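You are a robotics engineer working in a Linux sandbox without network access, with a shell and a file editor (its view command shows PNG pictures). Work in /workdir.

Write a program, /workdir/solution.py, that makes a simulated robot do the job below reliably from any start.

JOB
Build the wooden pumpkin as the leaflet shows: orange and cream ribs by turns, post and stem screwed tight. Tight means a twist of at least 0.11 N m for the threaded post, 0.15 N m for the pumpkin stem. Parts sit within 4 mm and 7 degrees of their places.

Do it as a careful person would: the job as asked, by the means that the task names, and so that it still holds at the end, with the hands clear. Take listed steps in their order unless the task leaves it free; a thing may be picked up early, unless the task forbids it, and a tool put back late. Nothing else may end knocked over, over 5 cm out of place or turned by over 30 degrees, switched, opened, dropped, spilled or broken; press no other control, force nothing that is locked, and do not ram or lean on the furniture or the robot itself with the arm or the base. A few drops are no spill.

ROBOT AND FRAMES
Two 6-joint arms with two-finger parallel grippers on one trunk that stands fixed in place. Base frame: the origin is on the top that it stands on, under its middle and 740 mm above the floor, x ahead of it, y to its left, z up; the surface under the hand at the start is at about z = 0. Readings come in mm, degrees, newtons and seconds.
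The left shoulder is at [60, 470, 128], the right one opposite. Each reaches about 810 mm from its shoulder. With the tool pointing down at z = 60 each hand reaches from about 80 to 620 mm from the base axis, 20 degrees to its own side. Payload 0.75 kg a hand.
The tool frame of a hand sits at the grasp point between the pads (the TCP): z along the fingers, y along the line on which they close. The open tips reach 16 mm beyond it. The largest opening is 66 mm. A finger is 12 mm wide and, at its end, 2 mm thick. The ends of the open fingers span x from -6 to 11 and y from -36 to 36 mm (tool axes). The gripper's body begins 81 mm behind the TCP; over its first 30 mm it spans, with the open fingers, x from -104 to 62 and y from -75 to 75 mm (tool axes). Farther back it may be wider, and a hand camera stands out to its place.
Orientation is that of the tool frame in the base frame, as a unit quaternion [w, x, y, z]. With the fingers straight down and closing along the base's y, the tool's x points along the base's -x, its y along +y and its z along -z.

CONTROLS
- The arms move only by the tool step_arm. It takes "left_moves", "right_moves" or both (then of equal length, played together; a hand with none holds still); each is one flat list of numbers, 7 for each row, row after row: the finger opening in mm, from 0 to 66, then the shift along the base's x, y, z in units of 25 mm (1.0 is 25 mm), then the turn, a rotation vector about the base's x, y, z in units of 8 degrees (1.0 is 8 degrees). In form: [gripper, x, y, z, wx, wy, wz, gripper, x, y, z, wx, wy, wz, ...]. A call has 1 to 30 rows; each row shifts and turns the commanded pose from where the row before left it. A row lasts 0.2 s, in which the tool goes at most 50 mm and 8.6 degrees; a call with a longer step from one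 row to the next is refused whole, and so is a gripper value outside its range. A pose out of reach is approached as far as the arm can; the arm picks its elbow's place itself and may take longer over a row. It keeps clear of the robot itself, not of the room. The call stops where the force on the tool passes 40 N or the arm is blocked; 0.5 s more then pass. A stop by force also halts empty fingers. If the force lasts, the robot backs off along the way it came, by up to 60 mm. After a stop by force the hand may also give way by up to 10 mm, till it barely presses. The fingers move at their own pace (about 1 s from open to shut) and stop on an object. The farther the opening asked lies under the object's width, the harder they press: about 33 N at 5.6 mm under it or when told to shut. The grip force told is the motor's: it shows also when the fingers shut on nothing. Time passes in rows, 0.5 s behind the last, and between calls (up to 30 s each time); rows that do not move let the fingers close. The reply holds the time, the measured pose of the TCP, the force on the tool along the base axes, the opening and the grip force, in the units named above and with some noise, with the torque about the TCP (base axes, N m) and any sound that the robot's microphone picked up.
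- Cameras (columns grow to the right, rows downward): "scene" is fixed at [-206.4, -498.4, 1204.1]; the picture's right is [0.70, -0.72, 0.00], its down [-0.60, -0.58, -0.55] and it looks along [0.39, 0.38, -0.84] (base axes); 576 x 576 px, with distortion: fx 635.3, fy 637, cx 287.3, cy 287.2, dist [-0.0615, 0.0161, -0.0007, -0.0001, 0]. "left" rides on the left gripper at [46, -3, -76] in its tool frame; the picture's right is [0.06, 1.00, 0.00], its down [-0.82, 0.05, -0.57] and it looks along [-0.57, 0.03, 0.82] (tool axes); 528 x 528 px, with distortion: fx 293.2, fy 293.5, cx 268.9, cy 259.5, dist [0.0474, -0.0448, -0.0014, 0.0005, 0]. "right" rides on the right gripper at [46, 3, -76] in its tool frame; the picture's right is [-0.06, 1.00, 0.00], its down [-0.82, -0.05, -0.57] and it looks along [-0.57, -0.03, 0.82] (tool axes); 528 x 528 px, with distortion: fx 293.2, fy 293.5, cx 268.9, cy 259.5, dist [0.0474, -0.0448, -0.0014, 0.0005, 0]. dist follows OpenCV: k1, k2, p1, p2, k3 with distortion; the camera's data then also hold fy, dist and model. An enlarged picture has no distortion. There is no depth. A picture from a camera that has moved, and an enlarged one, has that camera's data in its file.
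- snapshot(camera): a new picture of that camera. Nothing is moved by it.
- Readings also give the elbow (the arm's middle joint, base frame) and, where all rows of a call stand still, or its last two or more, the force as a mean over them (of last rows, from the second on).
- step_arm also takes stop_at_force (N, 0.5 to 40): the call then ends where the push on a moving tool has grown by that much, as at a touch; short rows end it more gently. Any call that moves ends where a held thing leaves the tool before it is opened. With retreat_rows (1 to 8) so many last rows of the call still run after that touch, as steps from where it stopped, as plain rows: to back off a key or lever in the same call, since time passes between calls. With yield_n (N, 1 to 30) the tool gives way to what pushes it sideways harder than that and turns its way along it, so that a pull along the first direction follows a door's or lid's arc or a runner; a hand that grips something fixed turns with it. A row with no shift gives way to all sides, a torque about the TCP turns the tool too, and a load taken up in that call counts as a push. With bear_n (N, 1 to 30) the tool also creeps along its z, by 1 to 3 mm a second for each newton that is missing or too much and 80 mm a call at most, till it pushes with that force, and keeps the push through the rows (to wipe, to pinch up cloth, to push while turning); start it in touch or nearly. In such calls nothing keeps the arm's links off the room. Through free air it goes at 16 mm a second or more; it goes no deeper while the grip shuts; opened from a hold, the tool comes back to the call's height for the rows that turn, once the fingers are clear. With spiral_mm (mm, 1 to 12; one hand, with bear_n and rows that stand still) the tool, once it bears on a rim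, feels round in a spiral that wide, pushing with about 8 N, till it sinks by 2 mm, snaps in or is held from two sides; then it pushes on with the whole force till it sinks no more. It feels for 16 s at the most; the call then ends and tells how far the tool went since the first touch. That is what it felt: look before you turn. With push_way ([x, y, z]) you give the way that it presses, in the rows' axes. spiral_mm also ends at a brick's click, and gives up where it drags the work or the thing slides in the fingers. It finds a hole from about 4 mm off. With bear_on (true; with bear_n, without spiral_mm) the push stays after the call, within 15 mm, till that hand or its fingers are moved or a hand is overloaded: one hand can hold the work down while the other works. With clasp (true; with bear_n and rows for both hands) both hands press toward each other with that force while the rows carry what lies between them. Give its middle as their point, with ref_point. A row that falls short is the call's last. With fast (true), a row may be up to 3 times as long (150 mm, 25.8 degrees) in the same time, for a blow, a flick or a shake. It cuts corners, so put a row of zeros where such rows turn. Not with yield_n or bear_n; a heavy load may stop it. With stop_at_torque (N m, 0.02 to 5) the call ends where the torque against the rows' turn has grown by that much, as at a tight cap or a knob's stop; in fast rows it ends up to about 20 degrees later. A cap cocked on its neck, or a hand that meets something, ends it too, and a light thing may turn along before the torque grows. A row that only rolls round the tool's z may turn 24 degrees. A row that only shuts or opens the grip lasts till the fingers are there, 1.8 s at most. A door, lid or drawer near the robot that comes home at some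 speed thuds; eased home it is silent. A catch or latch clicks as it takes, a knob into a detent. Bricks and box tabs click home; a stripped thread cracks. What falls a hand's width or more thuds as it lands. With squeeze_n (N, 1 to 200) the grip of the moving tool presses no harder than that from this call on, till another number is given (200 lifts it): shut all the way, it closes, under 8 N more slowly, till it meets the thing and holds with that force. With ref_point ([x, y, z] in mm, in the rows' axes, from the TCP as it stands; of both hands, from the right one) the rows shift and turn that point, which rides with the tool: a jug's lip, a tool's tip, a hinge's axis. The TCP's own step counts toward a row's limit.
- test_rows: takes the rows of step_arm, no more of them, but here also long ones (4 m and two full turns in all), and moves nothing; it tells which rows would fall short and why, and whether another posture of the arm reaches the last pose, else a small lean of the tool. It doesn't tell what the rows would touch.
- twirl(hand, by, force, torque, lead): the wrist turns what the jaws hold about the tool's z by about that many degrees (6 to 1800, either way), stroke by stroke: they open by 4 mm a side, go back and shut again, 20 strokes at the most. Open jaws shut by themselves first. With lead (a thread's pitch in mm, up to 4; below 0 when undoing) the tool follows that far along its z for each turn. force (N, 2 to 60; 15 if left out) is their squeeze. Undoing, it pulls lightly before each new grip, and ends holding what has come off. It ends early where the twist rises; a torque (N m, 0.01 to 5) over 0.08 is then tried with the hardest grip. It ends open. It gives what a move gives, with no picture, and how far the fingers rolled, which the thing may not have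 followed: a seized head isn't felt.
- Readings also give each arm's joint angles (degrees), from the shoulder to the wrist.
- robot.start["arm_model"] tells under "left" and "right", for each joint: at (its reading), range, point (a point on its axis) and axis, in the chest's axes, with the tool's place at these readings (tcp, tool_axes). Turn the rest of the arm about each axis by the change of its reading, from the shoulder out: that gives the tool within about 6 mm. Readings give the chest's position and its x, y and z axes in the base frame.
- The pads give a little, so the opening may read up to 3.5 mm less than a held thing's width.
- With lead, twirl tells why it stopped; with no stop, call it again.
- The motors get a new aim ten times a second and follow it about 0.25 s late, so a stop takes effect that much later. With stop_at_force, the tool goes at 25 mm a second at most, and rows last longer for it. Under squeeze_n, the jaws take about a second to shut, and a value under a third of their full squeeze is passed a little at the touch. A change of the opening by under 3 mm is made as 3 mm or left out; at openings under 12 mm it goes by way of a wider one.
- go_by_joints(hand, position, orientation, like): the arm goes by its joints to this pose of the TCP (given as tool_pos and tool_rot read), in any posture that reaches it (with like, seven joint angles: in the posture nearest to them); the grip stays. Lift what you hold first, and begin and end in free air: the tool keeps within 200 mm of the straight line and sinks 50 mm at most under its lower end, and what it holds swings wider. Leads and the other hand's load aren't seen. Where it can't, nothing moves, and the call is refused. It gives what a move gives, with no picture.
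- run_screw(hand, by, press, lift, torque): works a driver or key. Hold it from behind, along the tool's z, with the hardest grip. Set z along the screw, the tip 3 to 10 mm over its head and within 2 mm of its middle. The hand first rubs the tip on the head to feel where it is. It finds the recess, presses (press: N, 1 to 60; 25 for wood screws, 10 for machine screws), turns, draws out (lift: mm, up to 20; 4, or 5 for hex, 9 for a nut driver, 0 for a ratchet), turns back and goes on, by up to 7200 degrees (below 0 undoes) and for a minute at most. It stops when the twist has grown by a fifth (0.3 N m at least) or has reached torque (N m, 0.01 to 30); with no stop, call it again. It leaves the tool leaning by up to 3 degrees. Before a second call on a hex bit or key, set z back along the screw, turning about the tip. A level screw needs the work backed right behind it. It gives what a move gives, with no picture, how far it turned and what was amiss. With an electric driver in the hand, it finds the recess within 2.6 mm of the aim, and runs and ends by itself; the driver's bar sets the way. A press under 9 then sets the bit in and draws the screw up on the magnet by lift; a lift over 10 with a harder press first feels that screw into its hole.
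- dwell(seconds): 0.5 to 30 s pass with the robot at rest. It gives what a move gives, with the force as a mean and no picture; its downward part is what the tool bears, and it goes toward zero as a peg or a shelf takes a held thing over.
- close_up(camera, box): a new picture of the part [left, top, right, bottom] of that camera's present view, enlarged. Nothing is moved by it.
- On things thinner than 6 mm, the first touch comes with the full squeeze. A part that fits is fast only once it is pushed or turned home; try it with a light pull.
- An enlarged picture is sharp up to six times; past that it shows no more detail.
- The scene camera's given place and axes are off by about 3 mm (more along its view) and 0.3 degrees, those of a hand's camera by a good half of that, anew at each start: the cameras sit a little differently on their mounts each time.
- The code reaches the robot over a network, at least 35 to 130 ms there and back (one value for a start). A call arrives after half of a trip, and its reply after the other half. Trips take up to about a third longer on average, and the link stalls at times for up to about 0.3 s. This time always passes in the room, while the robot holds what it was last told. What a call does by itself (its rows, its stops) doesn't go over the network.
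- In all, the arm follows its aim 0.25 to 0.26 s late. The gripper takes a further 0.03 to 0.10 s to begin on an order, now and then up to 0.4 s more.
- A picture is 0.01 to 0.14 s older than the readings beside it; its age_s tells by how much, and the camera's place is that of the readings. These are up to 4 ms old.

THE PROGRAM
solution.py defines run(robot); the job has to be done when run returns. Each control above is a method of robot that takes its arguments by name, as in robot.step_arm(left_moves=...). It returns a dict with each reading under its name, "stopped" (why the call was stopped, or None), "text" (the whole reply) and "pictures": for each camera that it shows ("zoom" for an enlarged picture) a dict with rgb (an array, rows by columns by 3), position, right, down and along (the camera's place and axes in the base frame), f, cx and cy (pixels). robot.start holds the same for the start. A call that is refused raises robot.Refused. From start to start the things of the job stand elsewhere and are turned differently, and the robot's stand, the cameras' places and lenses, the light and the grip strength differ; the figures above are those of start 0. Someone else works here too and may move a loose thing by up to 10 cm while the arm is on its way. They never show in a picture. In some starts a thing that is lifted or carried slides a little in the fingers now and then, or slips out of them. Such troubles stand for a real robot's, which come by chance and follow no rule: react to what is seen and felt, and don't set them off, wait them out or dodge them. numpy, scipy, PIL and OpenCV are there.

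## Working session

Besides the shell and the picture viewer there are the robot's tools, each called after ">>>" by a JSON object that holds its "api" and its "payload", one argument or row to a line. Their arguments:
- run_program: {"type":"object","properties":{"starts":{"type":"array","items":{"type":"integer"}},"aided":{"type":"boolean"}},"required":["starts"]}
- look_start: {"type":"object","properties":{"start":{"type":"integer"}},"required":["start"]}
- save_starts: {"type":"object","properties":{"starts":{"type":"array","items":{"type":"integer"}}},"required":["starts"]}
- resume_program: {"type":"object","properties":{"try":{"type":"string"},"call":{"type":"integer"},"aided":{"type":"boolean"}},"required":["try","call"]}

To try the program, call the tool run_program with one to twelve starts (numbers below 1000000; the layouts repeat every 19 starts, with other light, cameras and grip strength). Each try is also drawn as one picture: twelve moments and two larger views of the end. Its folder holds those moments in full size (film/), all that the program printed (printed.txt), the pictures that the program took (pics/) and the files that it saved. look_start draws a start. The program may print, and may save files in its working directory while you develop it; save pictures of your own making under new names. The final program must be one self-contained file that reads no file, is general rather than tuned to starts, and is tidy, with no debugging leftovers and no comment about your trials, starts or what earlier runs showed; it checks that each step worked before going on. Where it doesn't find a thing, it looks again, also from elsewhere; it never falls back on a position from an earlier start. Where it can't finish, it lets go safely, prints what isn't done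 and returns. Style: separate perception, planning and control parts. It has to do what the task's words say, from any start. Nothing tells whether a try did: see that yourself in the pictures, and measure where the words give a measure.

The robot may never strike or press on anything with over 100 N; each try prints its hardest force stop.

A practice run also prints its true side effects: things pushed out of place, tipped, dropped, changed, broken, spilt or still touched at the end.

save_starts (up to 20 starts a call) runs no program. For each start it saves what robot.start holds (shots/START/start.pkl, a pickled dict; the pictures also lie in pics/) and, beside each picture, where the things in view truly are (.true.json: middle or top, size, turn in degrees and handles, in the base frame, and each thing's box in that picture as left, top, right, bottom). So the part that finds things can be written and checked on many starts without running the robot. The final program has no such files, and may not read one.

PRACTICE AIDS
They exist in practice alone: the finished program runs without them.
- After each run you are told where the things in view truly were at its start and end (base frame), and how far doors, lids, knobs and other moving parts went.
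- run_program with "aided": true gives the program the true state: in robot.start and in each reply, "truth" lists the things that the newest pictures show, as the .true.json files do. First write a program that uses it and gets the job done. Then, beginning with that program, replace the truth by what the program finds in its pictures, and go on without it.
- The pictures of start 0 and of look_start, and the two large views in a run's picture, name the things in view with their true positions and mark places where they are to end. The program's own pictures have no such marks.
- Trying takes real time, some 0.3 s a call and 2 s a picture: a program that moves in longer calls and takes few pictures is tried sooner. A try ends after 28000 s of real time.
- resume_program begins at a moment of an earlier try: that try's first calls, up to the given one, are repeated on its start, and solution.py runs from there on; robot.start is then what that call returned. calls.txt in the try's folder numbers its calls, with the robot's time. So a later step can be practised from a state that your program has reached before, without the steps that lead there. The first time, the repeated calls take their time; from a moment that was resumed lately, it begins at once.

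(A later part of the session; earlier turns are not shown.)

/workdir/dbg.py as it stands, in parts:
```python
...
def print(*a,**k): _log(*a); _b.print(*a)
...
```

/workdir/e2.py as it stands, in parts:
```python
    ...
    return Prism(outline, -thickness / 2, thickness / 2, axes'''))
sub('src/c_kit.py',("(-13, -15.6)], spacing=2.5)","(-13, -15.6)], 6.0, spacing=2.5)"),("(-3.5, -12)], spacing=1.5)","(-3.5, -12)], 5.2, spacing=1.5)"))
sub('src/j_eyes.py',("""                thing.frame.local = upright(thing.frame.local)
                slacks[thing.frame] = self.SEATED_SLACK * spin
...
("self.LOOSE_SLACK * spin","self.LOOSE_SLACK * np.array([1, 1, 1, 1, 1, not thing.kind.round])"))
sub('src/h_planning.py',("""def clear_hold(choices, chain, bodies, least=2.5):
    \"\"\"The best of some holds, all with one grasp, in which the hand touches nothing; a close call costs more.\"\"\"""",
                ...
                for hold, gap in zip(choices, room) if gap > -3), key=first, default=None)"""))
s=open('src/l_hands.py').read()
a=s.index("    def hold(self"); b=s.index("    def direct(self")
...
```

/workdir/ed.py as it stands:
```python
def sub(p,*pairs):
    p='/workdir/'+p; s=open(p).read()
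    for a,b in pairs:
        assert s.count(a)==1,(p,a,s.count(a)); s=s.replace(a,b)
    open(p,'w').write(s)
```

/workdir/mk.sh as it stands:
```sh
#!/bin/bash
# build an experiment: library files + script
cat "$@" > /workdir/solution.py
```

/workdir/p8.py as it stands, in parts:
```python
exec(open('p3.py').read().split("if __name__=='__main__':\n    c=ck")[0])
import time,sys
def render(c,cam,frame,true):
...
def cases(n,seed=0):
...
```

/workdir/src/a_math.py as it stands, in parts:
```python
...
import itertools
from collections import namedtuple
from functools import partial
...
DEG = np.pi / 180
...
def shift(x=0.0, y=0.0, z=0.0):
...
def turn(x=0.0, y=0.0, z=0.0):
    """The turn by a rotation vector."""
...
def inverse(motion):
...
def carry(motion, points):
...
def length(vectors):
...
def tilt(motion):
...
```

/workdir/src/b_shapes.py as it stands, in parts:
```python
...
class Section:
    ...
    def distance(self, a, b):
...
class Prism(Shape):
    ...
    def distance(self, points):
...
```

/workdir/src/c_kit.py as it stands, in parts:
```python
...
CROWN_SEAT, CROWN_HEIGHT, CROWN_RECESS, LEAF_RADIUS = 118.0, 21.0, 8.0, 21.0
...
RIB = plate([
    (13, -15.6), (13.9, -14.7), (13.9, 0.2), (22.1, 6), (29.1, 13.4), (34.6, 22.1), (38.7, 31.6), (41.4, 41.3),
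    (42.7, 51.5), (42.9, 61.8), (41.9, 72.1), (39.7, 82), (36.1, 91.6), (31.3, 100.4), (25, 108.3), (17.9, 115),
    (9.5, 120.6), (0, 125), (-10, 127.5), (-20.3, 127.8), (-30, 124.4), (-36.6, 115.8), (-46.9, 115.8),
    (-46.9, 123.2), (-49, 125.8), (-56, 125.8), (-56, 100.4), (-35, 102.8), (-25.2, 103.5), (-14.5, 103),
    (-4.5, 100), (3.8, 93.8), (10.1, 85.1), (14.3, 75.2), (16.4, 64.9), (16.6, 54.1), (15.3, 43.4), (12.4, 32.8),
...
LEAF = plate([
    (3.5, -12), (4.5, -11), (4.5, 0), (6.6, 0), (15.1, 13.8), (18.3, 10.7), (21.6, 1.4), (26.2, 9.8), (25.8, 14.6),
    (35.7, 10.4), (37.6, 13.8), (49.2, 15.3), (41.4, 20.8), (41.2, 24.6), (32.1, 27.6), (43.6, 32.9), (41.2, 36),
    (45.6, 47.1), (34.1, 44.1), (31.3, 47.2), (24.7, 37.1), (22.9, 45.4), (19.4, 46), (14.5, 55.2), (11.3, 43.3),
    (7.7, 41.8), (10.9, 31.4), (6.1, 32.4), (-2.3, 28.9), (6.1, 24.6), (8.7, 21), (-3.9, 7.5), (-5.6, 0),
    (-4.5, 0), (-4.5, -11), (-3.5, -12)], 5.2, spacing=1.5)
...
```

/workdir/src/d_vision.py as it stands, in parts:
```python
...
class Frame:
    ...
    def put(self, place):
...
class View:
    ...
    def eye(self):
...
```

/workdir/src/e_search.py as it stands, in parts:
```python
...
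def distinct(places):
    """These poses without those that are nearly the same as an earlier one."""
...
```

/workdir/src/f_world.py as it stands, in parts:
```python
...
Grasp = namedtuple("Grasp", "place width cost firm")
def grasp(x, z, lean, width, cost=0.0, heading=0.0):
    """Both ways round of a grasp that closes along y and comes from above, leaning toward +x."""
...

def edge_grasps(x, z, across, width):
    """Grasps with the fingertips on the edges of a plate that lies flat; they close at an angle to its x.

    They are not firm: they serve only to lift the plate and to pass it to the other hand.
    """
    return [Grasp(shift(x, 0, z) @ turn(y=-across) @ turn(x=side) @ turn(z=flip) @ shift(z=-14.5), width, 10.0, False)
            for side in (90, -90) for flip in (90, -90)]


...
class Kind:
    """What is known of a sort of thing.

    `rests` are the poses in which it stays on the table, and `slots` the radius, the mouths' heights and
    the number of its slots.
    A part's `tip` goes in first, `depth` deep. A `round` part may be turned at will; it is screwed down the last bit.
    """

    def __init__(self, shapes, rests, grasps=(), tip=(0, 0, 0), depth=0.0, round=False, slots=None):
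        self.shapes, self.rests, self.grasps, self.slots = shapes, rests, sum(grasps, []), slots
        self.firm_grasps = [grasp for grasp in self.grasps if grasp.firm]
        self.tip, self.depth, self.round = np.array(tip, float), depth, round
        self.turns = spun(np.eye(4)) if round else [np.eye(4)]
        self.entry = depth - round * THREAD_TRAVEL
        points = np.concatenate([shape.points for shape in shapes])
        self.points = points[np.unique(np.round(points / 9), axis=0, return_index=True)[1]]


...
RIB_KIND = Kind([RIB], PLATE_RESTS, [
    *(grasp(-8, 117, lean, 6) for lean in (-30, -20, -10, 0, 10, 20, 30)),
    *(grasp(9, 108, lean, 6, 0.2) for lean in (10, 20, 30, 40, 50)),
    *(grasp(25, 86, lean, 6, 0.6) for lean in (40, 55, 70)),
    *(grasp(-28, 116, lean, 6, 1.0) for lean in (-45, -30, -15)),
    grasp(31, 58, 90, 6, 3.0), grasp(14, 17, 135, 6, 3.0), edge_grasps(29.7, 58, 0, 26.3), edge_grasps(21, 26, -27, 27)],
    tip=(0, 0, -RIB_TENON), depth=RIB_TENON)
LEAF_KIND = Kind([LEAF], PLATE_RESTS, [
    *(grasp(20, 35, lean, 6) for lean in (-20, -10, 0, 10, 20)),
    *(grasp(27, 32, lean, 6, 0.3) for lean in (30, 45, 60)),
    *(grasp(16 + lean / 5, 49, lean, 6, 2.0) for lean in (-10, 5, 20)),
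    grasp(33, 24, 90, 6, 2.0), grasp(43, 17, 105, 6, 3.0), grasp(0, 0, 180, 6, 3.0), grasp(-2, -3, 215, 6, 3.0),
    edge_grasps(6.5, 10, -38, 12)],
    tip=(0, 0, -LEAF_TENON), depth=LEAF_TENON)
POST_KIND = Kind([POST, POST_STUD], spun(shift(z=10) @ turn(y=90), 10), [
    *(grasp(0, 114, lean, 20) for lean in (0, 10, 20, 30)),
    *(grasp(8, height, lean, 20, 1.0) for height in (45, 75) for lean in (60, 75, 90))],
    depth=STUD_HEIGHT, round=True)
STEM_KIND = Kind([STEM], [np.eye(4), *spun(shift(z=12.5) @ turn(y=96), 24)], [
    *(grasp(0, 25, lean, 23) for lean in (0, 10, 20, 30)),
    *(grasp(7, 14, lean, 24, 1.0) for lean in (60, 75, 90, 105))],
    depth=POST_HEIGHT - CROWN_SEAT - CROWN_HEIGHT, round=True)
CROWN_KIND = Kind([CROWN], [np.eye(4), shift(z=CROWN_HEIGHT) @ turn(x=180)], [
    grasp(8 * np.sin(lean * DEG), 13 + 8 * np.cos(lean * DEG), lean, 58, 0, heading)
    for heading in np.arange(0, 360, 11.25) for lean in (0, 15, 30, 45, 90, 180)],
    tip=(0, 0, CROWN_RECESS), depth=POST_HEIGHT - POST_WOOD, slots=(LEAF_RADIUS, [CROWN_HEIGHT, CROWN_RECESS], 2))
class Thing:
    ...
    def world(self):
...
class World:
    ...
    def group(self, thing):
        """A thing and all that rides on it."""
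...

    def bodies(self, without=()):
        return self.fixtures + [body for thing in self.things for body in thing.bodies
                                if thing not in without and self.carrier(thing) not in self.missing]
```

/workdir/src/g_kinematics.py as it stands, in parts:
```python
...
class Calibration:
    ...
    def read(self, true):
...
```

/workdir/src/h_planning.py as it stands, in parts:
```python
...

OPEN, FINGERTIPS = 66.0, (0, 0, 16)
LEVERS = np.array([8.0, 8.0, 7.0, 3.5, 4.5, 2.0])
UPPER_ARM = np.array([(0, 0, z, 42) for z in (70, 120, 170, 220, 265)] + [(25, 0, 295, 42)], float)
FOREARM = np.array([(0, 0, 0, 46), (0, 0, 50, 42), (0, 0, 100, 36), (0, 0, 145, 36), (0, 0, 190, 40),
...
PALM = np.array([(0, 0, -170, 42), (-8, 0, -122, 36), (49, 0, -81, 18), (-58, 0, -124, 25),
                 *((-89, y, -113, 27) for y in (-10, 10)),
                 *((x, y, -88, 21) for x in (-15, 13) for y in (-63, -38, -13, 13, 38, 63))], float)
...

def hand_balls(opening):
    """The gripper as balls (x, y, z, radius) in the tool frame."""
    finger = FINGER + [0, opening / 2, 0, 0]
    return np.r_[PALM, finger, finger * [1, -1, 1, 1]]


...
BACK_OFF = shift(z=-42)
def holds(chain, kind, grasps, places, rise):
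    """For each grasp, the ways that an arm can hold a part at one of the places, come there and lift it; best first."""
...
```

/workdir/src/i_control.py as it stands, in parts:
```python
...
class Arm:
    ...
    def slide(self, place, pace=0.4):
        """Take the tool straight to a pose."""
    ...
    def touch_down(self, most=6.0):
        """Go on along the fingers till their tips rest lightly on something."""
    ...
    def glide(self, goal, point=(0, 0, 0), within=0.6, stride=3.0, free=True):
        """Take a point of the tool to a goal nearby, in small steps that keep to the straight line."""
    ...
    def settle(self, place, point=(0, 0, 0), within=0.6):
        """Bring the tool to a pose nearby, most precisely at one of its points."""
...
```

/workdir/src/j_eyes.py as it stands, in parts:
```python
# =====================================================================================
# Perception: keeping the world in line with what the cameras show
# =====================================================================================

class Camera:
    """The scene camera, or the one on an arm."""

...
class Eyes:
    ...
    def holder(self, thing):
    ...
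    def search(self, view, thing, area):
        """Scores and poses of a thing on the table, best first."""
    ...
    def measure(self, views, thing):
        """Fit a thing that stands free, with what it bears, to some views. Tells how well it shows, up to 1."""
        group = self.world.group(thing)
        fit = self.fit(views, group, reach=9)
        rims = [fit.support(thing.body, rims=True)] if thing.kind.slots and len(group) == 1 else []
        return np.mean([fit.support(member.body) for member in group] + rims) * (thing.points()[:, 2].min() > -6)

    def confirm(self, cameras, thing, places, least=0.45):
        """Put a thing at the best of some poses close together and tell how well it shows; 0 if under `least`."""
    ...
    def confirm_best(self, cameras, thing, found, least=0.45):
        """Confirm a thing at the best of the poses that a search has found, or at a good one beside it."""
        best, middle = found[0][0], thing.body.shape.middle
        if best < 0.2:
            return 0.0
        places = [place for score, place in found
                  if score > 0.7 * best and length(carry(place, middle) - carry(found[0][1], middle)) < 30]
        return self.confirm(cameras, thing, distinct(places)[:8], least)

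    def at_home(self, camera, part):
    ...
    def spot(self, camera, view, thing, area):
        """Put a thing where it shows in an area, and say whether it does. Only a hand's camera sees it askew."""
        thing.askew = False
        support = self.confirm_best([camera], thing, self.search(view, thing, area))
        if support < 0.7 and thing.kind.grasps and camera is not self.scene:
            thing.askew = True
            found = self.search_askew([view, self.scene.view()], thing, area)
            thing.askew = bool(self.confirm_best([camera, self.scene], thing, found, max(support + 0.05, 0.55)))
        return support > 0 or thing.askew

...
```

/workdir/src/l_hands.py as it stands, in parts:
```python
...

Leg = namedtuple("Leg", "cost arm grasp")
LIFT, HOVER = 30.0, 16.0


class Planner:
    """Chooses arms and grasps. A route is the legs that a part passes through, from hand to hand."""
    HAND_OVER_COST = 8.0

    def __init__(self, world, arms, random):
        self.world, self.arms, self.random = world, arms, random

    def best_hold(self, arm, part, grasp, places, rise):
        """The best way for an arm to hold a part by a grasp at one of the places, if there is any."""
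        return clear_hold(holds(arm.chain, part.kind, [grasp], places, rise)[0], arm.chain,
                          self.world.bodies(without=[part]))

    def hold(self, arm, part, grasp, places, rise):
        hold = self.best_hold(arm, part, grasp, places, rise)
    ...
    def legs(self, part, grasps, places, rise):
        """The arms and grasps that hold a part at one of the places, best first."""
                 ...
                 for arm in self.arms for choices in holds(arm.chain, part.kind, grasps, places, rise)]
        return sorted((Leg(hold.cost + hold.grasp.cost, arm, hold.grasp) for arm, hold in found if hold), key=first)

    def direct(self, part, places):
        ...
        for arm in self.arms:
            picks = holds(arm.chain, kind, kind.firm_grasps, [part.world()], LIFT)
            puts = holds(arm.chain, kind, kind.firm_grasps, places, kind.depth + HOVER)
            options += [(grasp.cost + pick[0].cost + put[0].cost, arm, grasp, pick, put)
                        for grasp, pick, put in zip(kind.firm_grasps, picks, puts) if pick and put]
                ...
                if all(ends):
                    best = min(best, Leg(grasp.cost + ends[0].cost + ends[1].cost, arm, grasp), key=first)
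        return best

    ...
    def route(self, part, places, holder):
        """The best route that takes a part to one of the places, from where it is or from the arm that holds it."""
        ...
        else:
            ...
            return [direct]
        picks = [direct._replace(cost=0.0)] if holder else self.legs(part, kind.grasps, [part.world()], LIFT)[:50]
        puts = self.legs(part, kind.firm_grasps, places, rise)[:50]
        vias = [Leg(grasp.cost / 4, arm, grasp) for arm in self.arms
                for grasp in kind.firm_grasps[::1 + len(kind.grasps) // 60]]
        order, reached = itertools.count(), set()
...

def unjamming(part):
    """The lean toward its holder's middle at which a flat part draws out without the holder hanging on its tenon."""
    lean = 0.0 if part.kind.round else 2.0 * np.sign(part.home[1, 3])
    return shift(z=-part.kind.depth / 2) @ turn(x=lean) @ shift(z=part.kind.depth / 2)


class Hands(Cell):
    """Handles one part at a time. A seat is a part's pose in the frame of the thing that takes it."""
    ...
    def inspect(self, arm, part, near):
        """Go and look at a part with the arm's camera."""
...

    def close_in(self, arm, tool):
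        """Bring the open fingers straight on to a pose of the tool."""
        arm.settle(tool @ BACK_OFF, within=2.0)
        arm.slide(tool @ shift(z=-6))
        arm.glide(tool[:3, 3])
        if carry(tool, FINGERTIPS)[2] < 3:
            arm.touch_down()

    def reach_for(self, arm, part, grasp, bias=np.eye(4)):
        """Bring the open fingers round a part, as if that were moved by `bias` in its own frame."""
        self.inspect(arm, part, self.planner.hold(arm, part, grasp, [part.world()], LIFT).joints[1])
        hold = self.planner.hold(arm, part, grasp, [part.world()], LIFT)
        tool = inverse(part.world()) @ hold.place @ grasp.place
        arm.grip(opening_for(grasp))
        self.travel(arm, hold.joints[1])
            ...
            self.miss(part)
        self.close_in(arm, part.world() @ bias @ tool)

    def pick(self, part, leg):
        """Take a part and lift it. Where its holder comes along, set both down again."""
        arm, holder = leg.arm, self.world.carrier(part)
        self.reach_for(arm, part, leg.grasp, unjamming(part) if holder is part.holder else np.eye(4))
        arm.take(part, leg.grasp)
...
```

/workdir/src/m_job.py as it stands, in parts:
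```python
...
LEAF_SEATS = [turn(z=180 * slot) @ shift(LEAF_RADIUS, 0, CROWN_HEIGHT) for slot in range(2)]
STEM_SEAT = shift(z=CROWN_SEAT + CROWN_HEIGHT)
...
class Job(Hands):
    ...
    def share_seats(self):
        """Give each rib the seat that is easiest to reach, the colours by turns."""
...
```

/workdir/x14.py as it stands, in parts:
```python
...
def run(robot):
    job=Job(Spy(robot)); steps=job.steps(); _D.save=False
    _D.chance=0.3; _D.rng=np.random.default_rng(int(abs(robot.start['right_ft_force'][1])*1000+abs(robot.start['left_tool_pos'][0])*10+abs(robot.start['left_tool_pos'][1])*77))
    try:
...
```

```bash
cd /workdir && python3 - <<'E'
from ed import sub
hand='''OPEN, FINGERTIPS = 66.0, (0, 0, 16)
LEVERS = np.array([8.0, 8.0, 7.0, 3.5, 4.5, 2.0])
'''
s=open('src/h_planning.py').read()
a=s.index("UPPER_ARM = np.array"); b=s.index("def hand_balls")
robot=s[a:b]; s=s[:a]+"\n\n"+s[b:]
s=s.replace(hand,"LEVERS = np.array([8.0, 8.0, 7.0, 3.5, 4.5, 2.0])\n"); open('src/h_planning.py','w').write(s)
open('src/c_kit.py','a').write('''# =====================================================================================
# The robot's links as balls (x, y, z, radius); those of the hand are in the tool frame
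# =====================================================================================

OPEN, FINGERTIP_CORNERS = 66.0, ((-6, 0, 16), (6, 0, 16))
'''+robot)
sub('src/f_world.py',
('''def edge_grasps(x, z, across, width):
    """Grasps with the fingertips on the edges of a plate that lies flat; they close at an angle to its x.

    They are not firm: they serve only to lift the plate and to pass it to the other hand.
    """
    return [Grasp(shift(x, 0, z) @ turn(y=-across) @ turn(x=side) @ turn(z=flip) @ shift(z=-14.5), width, 10.0, False)
            for side in (90, -90) for flip in (90, -90)]
''','''def rescue_grasps(shape, spots, necks):
    """Grasps that serve only to lift a fallen plate and to pass it to the other hand.

    They take its faces from any side at the `spots`, or else its edges with the fingertips at the `necks`:
    x, z, the angle to x at which the fingers close, and the width there.
    """
    faces = [Grasp(shift(x, 0, z) @ turn(y=lean) @ turn(z=flip) @ shift(z=-6), 6, 6.0, False)
             for x, z in spots for lean in range(0, 360, 30) for flip in (0, 180)]
    edges = [Grasp(shift(x, 0, z) @ turn(y=-across) @ turn(x=side) @ turn(z=flip) @ shift(z=1.5 - 6 * abs(np.sin(lean * DEG)))
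                   @ turn(y=lean) @ shift(z=-16), width, 10.0 + (lean / 22) ** 2, False)
             for x, z, across, width in necks for side in (90, -90) for flip in (90, -90) for lean in (0, -22, 22, -44, 44)]
    return [grasp for grasp in faces + edges if (shape.distance(carry(grasp.place, PALM[:, :3])) > PALM[:, 3]).all()]
'''),
("edge_grasps(29.7, 58, 0, 26.3), edge_grasps(21, 26, -27, 27)],","""
    rescue_grasps(RIB, [(0, -4), (14, 16), (28, 44), (27, 78), (10, 105), (-20, 115), (-45, 109)],
                  [(0, -8, 0, 27.8), (22.5, 27, -27, 25), (29.6, 58, -4, 26.1), (24.4, 85, 20, 26.1), (7, 107, 54, 25),
                   (-18, 115.4, 84, 24.3)])],"""),
("grasp(14, 17, 135, 6, 3.0), \n","grasp(14, 17, 135, 6, 3.0),\n"),
("    edge_grasps(6.5, 10, -38, 12)],","    rescue_grasps(LEAF, [(0, 0), (17, 38), (33, 24)], [(0, -6, 0, 9), (6.5, 10, -38, 12)])],"),
('''    A part's `tip` goes in first''','''    A turned part looks much the same in all its `flips`.
    A part's `tip` goes in first'''),
('''        self.entry = depth''','''        middle = shapes[0].middle
        self.flips = [np.eye(4)] + [shift(*2 * middle) @ turn(x=180)] * (bool(grasps) and isinstance(shapes[0], Lathe))
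        self.entry = depth'''),
('''    def bodies(self, without=()):''','''    def rests(self, thing):
        """Whether a thing lies on the table or on something else."""
        points = thing.points()
        distances = [body.shape.distance(carry(inverse(body.world()), points)).min()
                     for body in self.bodies(without=self.group(thing))]
        return points[:, 2].min() > -6 and min(points[:, 2].min(), *distances) < 8

    def bodies(self, without=()):'''))
sub('src/j_eyes.py',
("* (thing.points()[:, 2].min() > -6)","* self.world.rests(thing)"),
("        return self.confirm(cameras, thing, distinct(places)[:8], least)\n",
 "        places = distinct([place @ flip for place in places[:6] for flip in thing.kind.flips])\n        return self.confirm(cameras, thing, places, least)\n"),
('''        support = self.confirm_best([camera], thing, self.search(view, thing, area))
        if support < 0.7 and thing.kind.grasps and camera is not self.scene:
''','''        cameras = list(dict.fromkeys([camera, self.scene]))
        support = self.confirm_best(cameras, thing, self.search(view, thing, area))
        if support < 0.7 and thing.kind.grasps and camera is not self.scene:
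'''),
("self.confirm_best([camera, self.scene], thing, found,","self.confirm_best(cameras, thing, found,"))
sub('src/l_hands.py',
('''Leg = namedtuple("Leg", "cost arm grasp")
LIFT, HOVER = 30.0, 16.0

''','''Leg = namedtuple("Leg", "cost arm grasp")
LIFT, HOVER = 30.0, 16.0


def pick_place(part):
    """Where to take a part. A flat one is leant toward its holder's middle, so that the holder does not hang on it."""
    if part.kind.round or part.holder is None or part.frame.parent is not part.holder.frame:
        return part.world()
    pivot = shift(z=-part.kind.depth / 2)
    return part.world() @ pivot @ turn(x=2.0 * np.sign(part.home[1, 3])) @ inverse(pivot)

'''),
('''    HAND_OVER_COST = 8.0

    def __init__(self, world, arms, random):
        self.world, self.arms, self.random = world, arms, random
''','''    HAND_OVER_COST, RETRY_COST = 8.0, 1.5

    def __init__(self, world, arms, random):
        self.world, self.arms, self.random, self.tries = world, arms, random, Counter()

    def note_try(self, part, leg):
        self.tries[part, leg.arm, id(leg.grasp)] += 1

    def price(self, part, arm, grasp):
        """The cost of a grasp. It grows with each try, so that another one gets its turn."""
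        return grasp.cost + self.RETRY_COST * self.tries[part, arm, id(grasp)]
'''),
('''        return sorted((Leg(hold.cost + hold.grasp.cost, arm, hold.grasp) for arm, hold in found if hold), key=first)
''','''        return sorted((Leg(hold.cost + self.price(part, arm, hold.grasp), arm, hold.grasp)
                       for arm, hold in found if hold), key=first)
'''),
("picks = holds(arm.chain, kind, kind.firm_grasps, [part.world()], LIFT)","picks = holds(arm.chain, kind, kind.firm_grasps, [pick_place(part)], LIFT)"),
("options += [(grasp.cost + pick[0].cost","options += [(self.price(part, arm, grasp) + pick[0].cost"),
("                    best = min(best, Leg(grasp.cost + ends[0].cost + ends[1].cost, arm, grasp), key=first)",
 "                    cost = self.price(part, arm, grasp) + ends[0].cost + ends[1].cost\n                    best = min(best, Leg(cost, arm, grasp), key=first)"),
("self.legs(part, kind.grasps, [part.world()], LIFT)[:50]","self.legs(part, kind.grasps, [pick_place(part)], LIFT)[:50]"),
("[::1 + len(kind.grasps) // 60]","[::1 + len(kind.firm_grasps) // 60]"),
('''def unjamming(part):
    """The lean toward its holder's middle at which a flat part draws out without the holder hanging on its tenon."""
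    lean = 0.0 if part.kind.round else 2.0 * np.sign(part.home[1, 3])
    return shift(z=-part.kind.depth / 2) @ turn(x=lean) @ shift(z=part.kind.depth / 2)


''',''),
('''    def close_in(self, arm, tool):
        """Bring the open fingers straight on to a pose of the tool."""
        arm.settle(tool @ BACK_OFF, within=2.0)
        arm.slide(tool @ shift(z=-6))
        arm.glide(tool[:3, 3])
        if carry(tool, FINGERTIPS)[2] < 3:
            arm.touch_down()

    def reach_for(self, arm, part, grasp, bias=np.eye(4)):
        """Bring the open fingers round a part, as if that were moved by `bias` in its own frame."""
        self.inspect(arm, part, self.planner.hold(arm, part, grasp, [part.world()], LIFT).joints[1])
        hold = self.planner.hold(arm, part, grasp, [part.world()], LIFT)
        tool = inverse(part.world()) @ hold.place @ grasp.place
''','''    def close_in(self, arm, tool, floor):
        """Bring the open fingers straight on to a pose of the tool; if they are to end at the floor, till they touch it."""
        arm.settle(tool @ BACK_OFF, within=2.0)
        arm.slide(tool @ shift(z=-6))
        arm.glide(tool[:3, 3])
        if carry(tool, FINGERTIP_CORNERS)[:, 2].min() < floor + 2.5 and tilt(tool) > 120:
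            arm.touch_down()

    def reach_for(self, arm, part, grasp):
        """Bring the open fingers round a part."""
        self.inspect(arm, part, self.planner.hold(arm, part, grasp, [pick_place(part)], LIFT).joints[1])
        hold = self.planner.hold(arm, part, grasp, [pick_place(part)], LIFT)
        tool = inverse(pick_place(part)) @ hold.place @ grasp.place
'''),
("        self.close_in(arm, part.world() @ bias @ tool)","        self.close_in(arm, pick_place(part) @ tool, carry(part.world(), part.body.shape.points)[:, 2].min())"),
("        self.reach_for(arm, part, leg.grasp, unjamming(part) if holder is part.holder else np.eye(4))","        self.planner.note_try(part, leg)\n        self.reach_for(arm, part, leg.grasp)"))
sub('src/a_math.py',("from collections import namedtuple","from collections import Counter, namedtuple"))
E
cat > p9.py <<'E'
exec(open('p8.py').read().split("if __name__=='__main__':\n    good")[0])
print(len(RIB_KIND.grasps),len(LEAF_KIND.grasps))
ok=[]; rng=np.random.default_rng(5)
for k,(c,part,true) in enumerate(cases(int(sys.argv[1]))):
    w=c.world; w.missing.remove(part)
    if k%2 or part.kind.flips[1:]:
        bodies=w.bodies(without=[part]); mid=carry(true,part.body.shape.middle)
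        while True:
            rest=part.kind.rests[rng.integers(len(part.kind.rests))]; true=shift(*(mid-carry(rest,part.body.shape.middle))[:2]+rng.normal(size=2)*60)@rest
            if min(b.shape.distance(carry(inverse(b.world()),carry(true,part.kind.points))).min() for b in bodies)>0: break
    part.frame.put(true)
    seat={RIB_KIND:lambda:w.base.world()@(c.shares or c.share_seats())[part],LEAF_KIND:lambda:w.crown.world()@LEAF_SEATS[0],STEM_KIND:lambda:w.post.world()@STEM_SEAT,CROWN_KIND:lambda:w.post.world()@shift(z=CROWN_SEAT),POST_KIND:lambda:w.base.world()}[part.kind]()
    t=time.time()
    try: r=[(l.arm.side,round(float(l.cost),1),l.grasp.width) for l in c.planner.route(part,[seat],None)]
    except Trouble as e: r=None
    ok.append(r is not None); mid=carry(true,part.body.shape.middle)
    print(k,part.name,mid.round(),round(tilt(true)),'from base',round(length(mid[:2]-w.base.world()[:2,3])),f'{time.time()-t:.0f}s',r,flush=True)
print(np.mean(ok))
E
timeout 570 python3 p9.py 54
```

```text
272 142
0 cream rib [ 473. -319.   90.] 116 from base 334 2s [('right', 6.2, 6), ('left', 0.5, 6), ('right', 1.7, 6)]
1 cream rib [158. 275.   3.] 90 from base 310 1s [('left', 11.5, 26.1), ('right', 1.6, 6)]
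2 leaf [ 320. -359.   70.] 103 from base 301 2s [('right', 6.3, 6), ('left', 2.4, 6), ('right', 0.8, 6)]
3 cream rib [ 377. -390.    3.] 90 from base 339 1s [('right', 10.8, 25), ('left', 6.1, 6)]
4 stem [345.  94.  10.] 96 from base 180 0s [('left', 9.6, 24)]
5 cream rib [ 267. -287.    3.] 90 from base 268 0s [('right', 11.2, 25), ('left', 1.4, 6)]
6 crown [ 169. -161.   10.] 0 from base 142 0s [('right', 7.9, 58)]
7 post [403. -18.  10.] 90 from base 150 0s [('right', 6.6, 20)]
8 leaf [175. -47.  56.] 123 from base 87 0s None
9 cream rib [ 144. -198.    3.] 90 from base 204 1s [('right', 11.4, 25), ('left', 2.1, 6)]
10 cream rib [ 378. -274.   70.] 174 from base 239 2s [('right', 6.0, 6), ('left', 0.8, 6), ('right', 0.4, 6)]
11 leaf [142.  22.   3.] 90 from base 152 0s None
12 cream rib [ 539. -301.  102.] 152 from base 367 2s [('right', 6.1, 6), ('left', 1.1, 6), ('right', 0.4, 6)]
13 stem [ 290. -226.   10.] 96 from base 210 0s [('right', 10.0, 24)]
14 cream rib [204. -84. 102.] 143 from base 67 1s [('left', 7.2, 6), ('right', 0.7, 6)]
15 crown [373.  14.  10.] 180 from base 142 1s [('left', 10.4, 58), ('right', 1.1, 58)]
16 post [376. 205.  10.] 90 from base 292 0s [('left', 5.8, 20)]
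17 leaf [ 272. -586.    3.] 90 from base 564 1s [('right', 14.8, 9), ('left', 2.2, 6)]
18 cream rib [ 377. -334.   34.] 85 from base 293 2s [('right', 10.2, 26.1), ('left', 0.8, 6), ('right', 0.4, 6)]
19 cream rib [412. -51.   3.] 90 from base 152 1s [('left', 10.8, 27.8), ('right', 0.6, 6)]
20 leaf [ 165. -237.   36.] 125 from base 198 1s [('right', 7.8, 6), ('left', 2.4, 6), ('right', 3.2, 6)]
21 cream rib [ 470. -110.    3.] 90 from base 248 1s [('right', 10.8, 25), ('left', 2.1, 6)]
22 stem [412. -65.  10.] 96 from base 143 0s None
23 orange rib [320. 135.   3.] 90 from base 214 1s [('left', 10.8, 25), ('right', 0.8, 6)]
24 crown [174.  70.  10.] 0 from base 157 0s [('left', 5.1, 58)]
25 post [95. 28. 10.] 90 from base 151 0s None
26 leaf [ 241. -271.   40.] 37 from base 210 0s [('right', 4.3, 6)]
27 cream rib [413. 275.   3.] 90 from base 375 1s [('left', 10.8, 25), ('right', 1.5, 6)]
28 cream rib [ 514. -287.  100.] 121 from base 340 2s [('right', 6.0, 6), ('left', 0.5, 6), ('right', 1.6, 6)]
29 leaf [ 288. -180.    3.] 90 from base 165 1s [('right', 11.8, 9), ('left', 2.2, 6)]
30 orange rib [ 489. -419.   64.] 115 from base 420 1s [('right', 15.6, 27.8), ('left', 3.9, 6)]
31 stem [432. -21.  10.] 96 from base 177 0s [('right', 14.4, 24)]
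32 cream rib [413. 340.  96.] 170 from base 434 1s [('left', 6.4, 6), ('right', 0.2, 6)]
33 crown [ 259. -154.   10.] 0 from base 136 0s [('right', 3.9, 58)]
34 post [ 291. -179.   10.] 90 from base 120 0s [('right', 12.6, 20)]
35 leaf [ 191. -146.    3.] 90 from base 105 1s [('right', 13.2, 9), ('left', 1.4, 6)]
36 cream rib [287.  30.  86.] 34 from base 98 1s [('left', 1.2, 6), ('right', 2.6, 6)]
37 cream rib [ 368. -151.    3.] 90 from base 185 1s [('right', 10.8, 27.8), ('left', 1.4, 6)]
38 leaf [259.   7. 170.] 130 from base 70 1s [('left', 6.4, 6), ('right', 0.8, 6)]
39 cream rib [ 541. -211.    3.] 90 from base 312 1s [('right', 12.0, 25), ('left', 5.6, 6)]
40 stem [379.  13.  10.] 96 from base 142 0s [('left', 14.9, 24)]
41 cream rib [ 314. -431.    3.] 90 from base 417 1s [('right', 10.8, 25), ('left', 2.2, 6)]
42 crown [397.  68.  10.] 0 from base 181 0s [('left', 2.8, 58)]
43 post [273. 455.  10.] 90 from base 524 0s [('left', 12.9, 20)]
44 leaf [365.  14.  42.] 34 from base 129 2s [('left', 5.2, 6), ('right', 2.4, 6), ('left', 2.4, 6), ('right', 1.0, 6)]
45 cream rib [ 364. -531.    3.] 90 from base 528 1s [('right', 11.1, 25), ('left', 2.1, 6)]
46 cream rib [ 197. -165.   68.] 34 from base 127 0s [('right', 0.5, 6)]
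47 leaf [ 324. -145.    3.] 90 from base 97 0s None
48 cream rib [287. -67.  94.] 173 from base 28 1s [('left', 7.6, 6), ('right', 0.2, 6)]
49 stem [387.   2.  10.] 96 from base 152 0s [('left', 13.1, 24), ('right', 0.8, 23)]
50 cream rib [ 438. -368.   34.] 85 from base 350 2s [('right', 3.7, 6), ('left', 2.4, 6), ('right', 0.1, 6)]
51 crown [ 147. -182.   10.] 180 from base 158 1s [('right', 11.4, 58), ('left', 3.1, 58)]
52 post [421. -97.  10.] 90 from base 166 0s [('right', 5.5, 20)]
53 leaf [ 262. -436.    3.] 90 from base 413 1s [('right', 10.8, 9), ('left', 2.2, 6)]
0.9074074074074074
```

```bash
cd /workdir && python3 - <<'E'
from ed import sub
sub('src/f_world.py',
("    *(grasp(8, height, lean, 20, 1.0) for height in (45, 75) for lean in (60, 75, 90))],",
 "    *(grasp(8, height, lean, 20, 1.0) for height in (45, 75) for lean in (60, 75, 90)),\n    grasp(6, 20, 90, 20, 3.0), grasp(6, 20, 125, 20, 3.0), grasp(6, 108, 50, 20, 3.0), grasp(8, 108, 90, 20, 3.0)],"),
("for lean in (60, 75, 90, 105))],","for lean in (45, 60, 75, 90, 105, 120, 135))],"))
s=open('x14.py').read().replace("_D.chance=0.3","_D.chance=0.35")
open('x14.py','w').write(s)
E
./mk.sh src/[a-y]_*.py dbg.py x14.py
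```

```text
(no output)
```

>>> {"api": "run_program", "payload": {
  "starts": [5,6,8,9],
  "aided": true
}}

```text
start 5: the program ran to its end; ended at 1928 s after 1547 calls; force stops 0; side effects: none; picture: runs/045_start5/film.png
truly, at the start (base frame, mm): round pumpkin base middle [212.0, -77.0, 19.0], turned -94.0 degrees; orange rib middle [431.0, 369.0, 78.0], turned 160.0 degrees; cream rib middle [401.0, 286.0, 78.0], turned 160.0 degrees; orange rib middle [416.0, 328.0, 78.0], turned 160.0 degrees; cream rib middle [517.0, -250.0, 78.0], turned 165.0 degrees; orange rib middle [528.0, -207.0, 78.0], turned 165.0 degrees; cream rib middle [386.0, 245.0, 78.0], turned 160.0 degrees; orange rib middle [506.0, -292.0, 78.0], turned 165.0 degrees; cream rib middle [495.0, -335.0, 78.0], turned 165.0 degrees; green crown middle [195.0, 122.0, 11.0], turned -92.0 degrees; wooden leaf middle [273.0, -322.0, 43.0], turned 149.0 degrees; wooden leaf middle [250.0, -360.0, 43.0], turned 149.0 degrees; threaded post middle [365.0, 206.0, 81.0], turned 70.0 degrees; pumpkin stem middle [229.0, -223.0, 22.0], turned 116.0 degrees; long rib rack middle [395.0, 289.0, 11.0], turned -110.0 degrees; short rib rack middle [505.0, -269.0, 11.0], turned -105.0 degrees
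truly, at the end (base frame, mm): round pumpkin base middle [213.0, -80.0, 19.0], turned -96.0 degrees; orange rib middle [207.0, -143.0, 80.0], turned -95.0 degrees; cream rib middle [164.0, -120.0, 80.0], turned -141.0 degrees; orange rib middle [219.0, -17.0, 80.0], turned 84.0 degrees; cream rib middle [262.0, -39.0, 80.0], turned 40.0 degrees; orange rib middle [276.0, -86.0, 80.0], turned -5.0 degrees; cream rib middle [173.0, -31.0, 80.0], turned 129.0 degrees; orange rib middle [150.0, -71.0, 80.0], turned 174.0 degrees; cream rib middle [253.0, -129.0, 80.0], turned -51.0 degrees; green crown middle [213.0, -80.0, 153.0], turned -10.0 degrees; wooden leaf middle [256.0, -88.0, 184.0], turned -10.0 degrees; wooden leaf middle [169.0, -74.0, 184.0], turned 170.0 degrees; threaded post middle [213.0, -80.0, 99.0], turned -155.0 degrees; pumpkin stem middle [213.0, -80.0, 186.0], turned 123.0 degrees; leaf pane middle [280.0, -939.0, 66.0], turned 0.0 degrees; leaf pane middle [280.0, -987.0, 66.0], turned 0.0 degrees
Trouble: the right arm stopped: SABOTAGE orange rib at [ 497. -291.   31.].
Trouble: the cream rib slipped out of the left hand.
Trouble: the crown slipped out of the left hand.
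Trouble: the right arm stopped: SABOTAGE stem at [ 226. -223.   12.].
Trouble: the leaf slipped out of the right hand.
Trouble: the leaf slipped out of the right hand.
BUILT
[]

start 6: the program ran to its end; ended at 2065 s after 1716 calls; force stops 1, the hardest at 46 N; side effects: none; picture: runs/045_start6/film.png
truly, at the start (base frame, mm): round pumpkin base middle [229.0, -83.0, 19.0], turned -93.0 degrees; orange rib middle [371.0, 407.0, 78.0], turned -157.0 degrees; cream rib middle [406.0, 326.0, 78.0], turned -157.0 degrees; orange rib middle [389.0, 367.0, 78.0], turned -157.0 degrees; cream rib middle [441.0, -277.0, 78.0], turned -141.0 degrees; orange rib middle [414.0, -243.0, 78.0], turned -141.0 degrees; cream rib middle [424.0, 286.0, 78.0], turned -157.0 degrees; orange rib middle [469.0, -311.0, 78.0], turned -141.0 degrees; cream rib middle [497.0, -345.0, 78.0], turned -141.0 degrees; green crown middle [233.0, 145.0, 11.0], turned -88.0 degrees; wooden leaf middle [214.0, -294.0, 43.0], turned -149.0 degrees; wooden leaf middle [236.0, -332.0, 43.0], turned -149.0 degrees; threaded post middle [435.0, 243.0, 81.0], turned 113.0 degrees; pumpkin stem middle [245.0, -214.0, 22.0], turned 88.0 degrees; long rib rack middle [400.0, 324.0, 11.0], turned -67.0 degrees; leaf block middle [245.0, -301.0, 11.0], turned -59.0 degrees
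truly, at the end (base frame, mm): round pumpkin base middle [231.0, -83.0, 19.0], turned -94.0 degrees; orange rib middle [235.0, -20.0, 80.0], turned 86.0 degrees; cream rib middle [181.0, -123.0, 80.0], turned -139.0 degrees; orange rib middle [168.0, -76.0, 80.0], turned 176.0 degrees; cream rib middle [189.0, -35.0, 80.0], turned 131.0 degrees; orange rib middle [226.0, -147.0, 80.0], turned -94.0 degrees; cream rib middle [278.0, -42.0, 80.0], turned 41.0 degrees; orange rib middle [294.0, -88.0, 80.0], turned -4.0 degrees; cream rib middle [274.0, -130.0, 80.0], turned -49.0 degrees; green crown middle [230.0, -83.0, 153.0], turned -7.0 degrees; wooden leaf middle [274.0, -90.0, 184.0], turned -7.0 degrees; wooden leaf middle [186.0, -78.0, 184.0], turned 173.0 degrees; threaded post middle [231.0, -83.0, 99.0], turned -109.0 degrees; pumpkin stem middle [231.0, -83.0, 186.0], turned 125.0 degrees; turkey wing middle [267.0, 820.0, 27.0], turned -180.0 degrees; long rib rack middle [400.0, 324.0, 11.0], turned -67.0 degrees
Trouble: the orange rib slipped out of the left hand.
Trouble: the orange rib is not where it was.
Trouble: the orange rib slipped out of the right hand.
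Trouble: the leaf slipped out of the right hand.
Trouble: the leaf slipped out of the right hand.
Trouble: the right arm stopped: stopped in row 2 (right hand): the force on the tool passed its limit at 46 N (the readings are from after the stop); the commanded pose is now the measured one.
BUILT
[]

start 8: the program ran to its end; ended at 1901 s after 1560 calls; force stops 0; side effects: none; picture: runs/045_start8/film.png
truly, at the start (base frame, mm): round pumpkin base middle [234.0, -21.0, 19.0], turned -101.0 degrees; orange rib middle [495.0, 357.0, 78.0], turned 141.0 degrees; cream rib middle [439.0, 289.0, 78.0], turned 141.0 degrees; orange rib middle [467.0, 323.0, 78.0], turned 141.0 degrees; cream rib middle [458.0, -331.0, 78.0], turned 152.0 degrees; orange rib middle [479.0, -292.0, 78.0], turned 152.0 degrees; cream rib middle [411.0, 255.0, 78.0], turned 141.0 degrees; orange rib middle [437.0, -370.0, 78.0], turned 152.0 degrees; cream rib middle [417.0, -409.0, 78.0], turned 152.0 degrees; green crown middle [257.0, 188.0, 11.0], turned -102.0 degrees; wooden leaf middle [217.0, -286.0, 43.0], turned -165.0 degrees; wooden leaf middle [229.0, -328.0, 43.0], turned -165.0 degrees; threaded post middle [378.0, 225.0, 81.0], turned 51.0 degrees; pumpkin stem middle [228.0, -178.0, 22.0], turned 64.0 degrees; short rib rack middle [442.0, -347.0, 11.0], turned -118.0 degrees; leaf block middle [245.0, -301.0, 11.0], turned -75.0 degrees
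truly, at the end (base frame, mm): round pumpkin base middle [237.0, -31.0, 19.0], turned -107.0 degrees; orange rib middle [292.0, -1.0, 80.0], turned 28.0 degrees; cream rib middle [176.0, -13.0, 80.0], turned 163.0 degrees; orange rib middle [206.0, 25.0, 80.0], turned 118.0 degrees; cream rib middle [218.0, -91.0, 80.0], turned -107.0 degrees; orange rib middle [267.0, -87.0, 80.0], turned -62.0 degrees; cream rib middle [255.0, 30.0, 80.0], turned 73.0 degrees; orange rib middle [181.0, -61.0, 80.0], turned -152.0 degrees; cream rib middle [297.0, -49.0, 80.0], turned -17.0 degrees; green crown middle [236.0, -32.0, 153.0], turned -62.0 degrees; wooden leaf middle [257.0, -71.0, 184.0], turned -62.0 degrees; wooden leaf middle [215.0, 7.0, 184.0], turned 119.0 degrees; threaded post middle [237.0, -31.0, 99.0], turned 0.0 degrees; pumpkin stem middle [237.0, -31.0, 186.0], turned 93.0 degrees; leaf pane middle [280.0, -939.0, 66.0], turned 0.0 degrees; leaf pane middle [280.0, -987.0, 66.0], turned 0.0 degrees
Trouble: the left arm stopped: SABOTAGE post at [374. 232.  22.].
Trouble: the post slipped out of the left hand.
Trouble: the left arm stopped: SABOTAGE orange rib at [299.   4.  45.].
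Trouble: the orange rib slipped out of the left hand.
Trouble: the cream rib slipped out of the left hand.
Trouble: the right arm stopped: SABOTAGE cream rib at [214. -97.  37.].
BUILT
[]

start 9: the program ran to its end; ended at 1642 s after 1361 calls; force stops 0; side effects: none; picture: runs/045_start9/film.png
truly, at the start (base frame, mm): round pumpkin base middle [243.0, -28.0, 19.0], turned -93.0 degrees; orange rib middle [444.0, 391.0, 78.0], turned -157.0 degrees; cream rib middle [477.0, 310.0, 78.0], turned -157.0 degrees; orange rib middle [461.0, 350.0, 78.0], turned -157.0 degrees; cream rib middle [483.0, -374.0, 78.0], turned 165.0 degrees; orange rib middle [494.0, -332.0, 78.0], turned 165.0 degrees; cream rib middle [494.0, 269.0, 78.0], turned -157.0 degrees; orange rib middle [471.0, -416.0, 78.0], turned 165.0 degrees; cream rib middle [460.0, -459.0, 78.0], turned 165.0 degrees; green crown middle [280.0, 140.0, 11.0], turned -65.0 degrees; wooden leaf middle [284.0, -327.0, 43.0], turned 143.0 degrees; wooden leaf middle [258.0, -362.0, 43.0], turned 143.0 degrees; threaded post middle [505.0, 226.0, 81.0], turned 113.0 degrees; pumpkin stem middle [196.0, -245.0, 22.0], turned 99.0 degrees; long rib rack middle [471.0, 307.0, 11.0], turned -67.0 degrees; leaf block middle [289.0, -358.0, 11.0], turned -127.0 degrees
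truly, at the end (base frame, mm): round pumpkin base middle [244.0, -29.0, 19.0], turned -94.0 degrees; orange rib middle [181.0, -25.0, 80.0], turned 175.0 degrees; cream rib middle [202.0, 19.0, 80.0], turned 131.0 degrees; orange rib middle [249.0, 34.0, 80.0], turned 86.0 degrees; cream rib middle [196.0, -70.0, 80.0], turned -139.0 degrees; orange rib middle [307.0, -34.0, 80.0], turned -5.0 degrees; cream rib middle [292.0, 12.0, 80.0], turned 41.0 degrees; orange rib middle [239.0, -92.0, 80.0], turned -94.0 degrees; cream rib middle [285.0, -77.0, 80.0], turned -49.0 degrees; green crown middle [244.0, -30.0, 153.0], turned -5.0 degrees; wooden leaf middle [288.0, -34.0, 184.0], turned -5.0 degrees; wooden leaf middle [200.0, -26.0, 184.0], turned 175.0 degrees; threaded post middle [244.0, -29.0, 99.0], turned -121.0 degrees; pumpkin stem middle [244.0, -29.0, 186.0], turned 134.0 degrees; leaf block middle [289.0, -359.0, 11.0], turned -125.0 degrees; short rib rack middle [465.0, -395.0, 11.0], turned -106.0 degrees
Trouble: the orange rib slipped out of the left hand.
Trouble: the orange rib slipped out of the right hand.
BUILT
[]
```

```bash
cd /workdir && for s in 5 6 8 9; do echo "== $s"; grep -E "SPOT (left|right)|CROWN|SCREWED|STOPPED|TRUE round" runs/045_start$s/log.txt | sed -E 's/ +[0-9]+s cpu +[0-9]+\] +/] /' | cut -c1-150 | awk '/TRUE round/{n++; if(n>8) next} {print}'; done
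```

```text
== 5
[  0] TRUE round pumpkin base (212, -77, 19, -94, 0)
[210] TRUE round pumpkin base (212, -77, 19, -95, 0)
[245] TRUE round pumpkin base (213, -79, 19, -95, 0)
[289] SCREWED post 0.242
[485] STOPPED step_arm SABOTAGE orange rib at [ 497. -291.   31.]
[633] STOPPED step_arm SABOTAGE cream rib at [376. 248.  50.]
[668] SPOT right cream rib askew [350.  57.  51.] 99 true ([350.0, 58.0, 51.0], 99, [-10.0, 111.0])
[903] STOPPED step_arm SABOTAGE crown at [288.  46. 158.]
[920] SPOT left crown  [280.  58.  10.] 0 true ([281.0, 58.0, 11.0], 0, [0.0, 21.0])
[997] STOPPED step_arm SABOTAGE stem at [ 226. -223.   12.]
[1046] CROWN 3.0 true 2.0
[1180] TRUE round pumpkin base (213, -80, 19, -96, 0)
[1230] SCREWED stem 0.225
[1234] CROWN -3.7 true -5.0
[1262] STOPPED step_arm SABOTAGE leaf at [ 291. -334.   51.]
[1281] SPOT right leaf  [ 336. -160.    3.] 90 true ([336.0, -160.0, 3.0], 90, [0.0, 6.0])
[1410] STOPPED step_arm SABOTAGE leaf at [ 269. -370.   50.]
[1430] SPOT right leaf  [ 245. -213.    3.] 90 true ([246.0, -212.0, 3.0], 90, [0.0, 6.0])
== 6
[  0] TRUE round pumpkin base (229, -83, 19, -93, 0)
[314] SCREWED post 0.199
[411] STOPPED step_arm SABOTAGE orange rib at [379. 370.  52.]
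[446] SPOT left orange rib askew [348. 302. 109.] 41 true ([382.0, 344.0, 91.0], 23, [18.0, 165.0])
[478] SPOT left orange rib askew [381. 350.  91.] 23 true ([382.0, 344.0, 91.0], 23, [18.0, 165.0])
[652] STOPPED step_arm SABOTAGE orange rib at [ 464. -311.   49.]
[682] SPOT right orange rib askew [ 395. -371.   52.] 109 true ([393.0, -376.0, 53.0], 109, [-18.0, 123.0])
[1201] CROWN 2.6 true 3.0
[1300] TRUE round pumpkin base (230, -83, 19, -94, 0)
[1357] SCREWED stem 0.237
[1360] CROWN -2.7 true -3.0
[1385] STOPPED step_arm SABOTAGE leaf at [ 234. -279.   52.]
[1415] SPOT right leaf askew [ 180. -311.   25.] 97 true ([176.0, -315.0, 27.0], 97, [-5.0, 58.0])
[1551] STOPPED step_arm SABOTAGE leaf at [ 258. -316.   50.]
[1570] SPOT right leaf  [ 147. -286.    3.] 90 true ([144.0, -293.0, 3.0], 90, [0.0, 6.0])
[1583] STOPPED step_arm stopped in row 2 (right hand): the force on the tool passed its limit at 46 N (the readings are from after the stop); the comm
== 8
[  0] TRUE round pumpkin base (234, -21, 19, -101, 0)
[ 71] STOPPED step_arm SABOTAGE post at [374. 232.  22.]
[ 87] STOPPED step_arm stopped in row 6 (left hand): the held thing left the tool; the commanded pose is now the measured one
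[112] SPOT left post askew [320.  28.  31.] 113 true ([328.0, 27.0, 31.0], 112, [-10.0, 72.0])
[250] TRUE round pumpkin base (235, -23, 19, -102, 0)
[278] TRUE round pumpkin base (235, -24, 19, -103, 0)
[284] TRUE round pumpkin base (235, -25, 19, -104, 0)
[306] TRUE round pumpkin base (236, -27, 19, -104, 0)
[307] TRUE round pumpkin base (236, -28, 19, -105, 0)
[308] TRUE round pumpkin base (236, -29, 19, -106, 0)
[335] TRUE round pumpkin base (236, -30, 19, -107, 0)
[346] SCREWED post 0.213
[390] STOPPED step_arm SABOTAGE orange rib at [299.   4.  45.]
[475] STOPPED step_arm SABOTAGE orange rib at [459. 332.  51.]
[500] SPOT left orange rib askew [323. 404.  51.] 99 true ([328.0, 399.0, 51.0], 99, [-10.0, 111.0])
[790] STOPPED step_arm SABOTAGE cream rib at [399. 266.  49.]
[856] SPOT left cream rib askew [299. 283.  17.] 100 true ([300.0, 277.0, 17.0], 100, [-6.0, 39.0])
[990] STOPPED step_arm SABOTAGE cream rib at [214. -97.  37.]
[1013] SPOT left crown  [248. 112.  10.] 0 true ([250.0, 108.0, 11.0], 0, [0.0, 21.0])
[1246] CROWN 3.9 true 5.0
[1416] SCREWED stem 0.241
[1420] CROWN -6.5 true -6.0
[1440] CROWN -0.6 true 0.0
== 9
[  0] TRUE round pumpkin base (243, -28, 19, -93, 0)
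[244] TRUE round pumpkin base (243, -28, 19, -94, 0)
[248] TRUE round pumpkin base (244, -30, 19, -94, 0)
[284] SCREWED post 0.23
[367] STOPPED step_arm SABOTAGE orange rib at [442. 358.  49.]
[391] SPOT left orange rib askew [403. 320.  23.] 76 true ([413.0, 315.0, 19.0], 77, [-4.0, 41.0])
[503] STOPPED step_arm SABOTAGE orange rib at [300. -26.  63.]
[538] SPOT right orange rib askew [393. -38.  51.] 100 true ([403.0, -44.0, 51.0], 99, [-10.0, 111.0])
[1043] CROWN 3.9 true 4.0
[1211] SCREWED stem 0.226
[1214] CROWN -0.8 true 0.0
```

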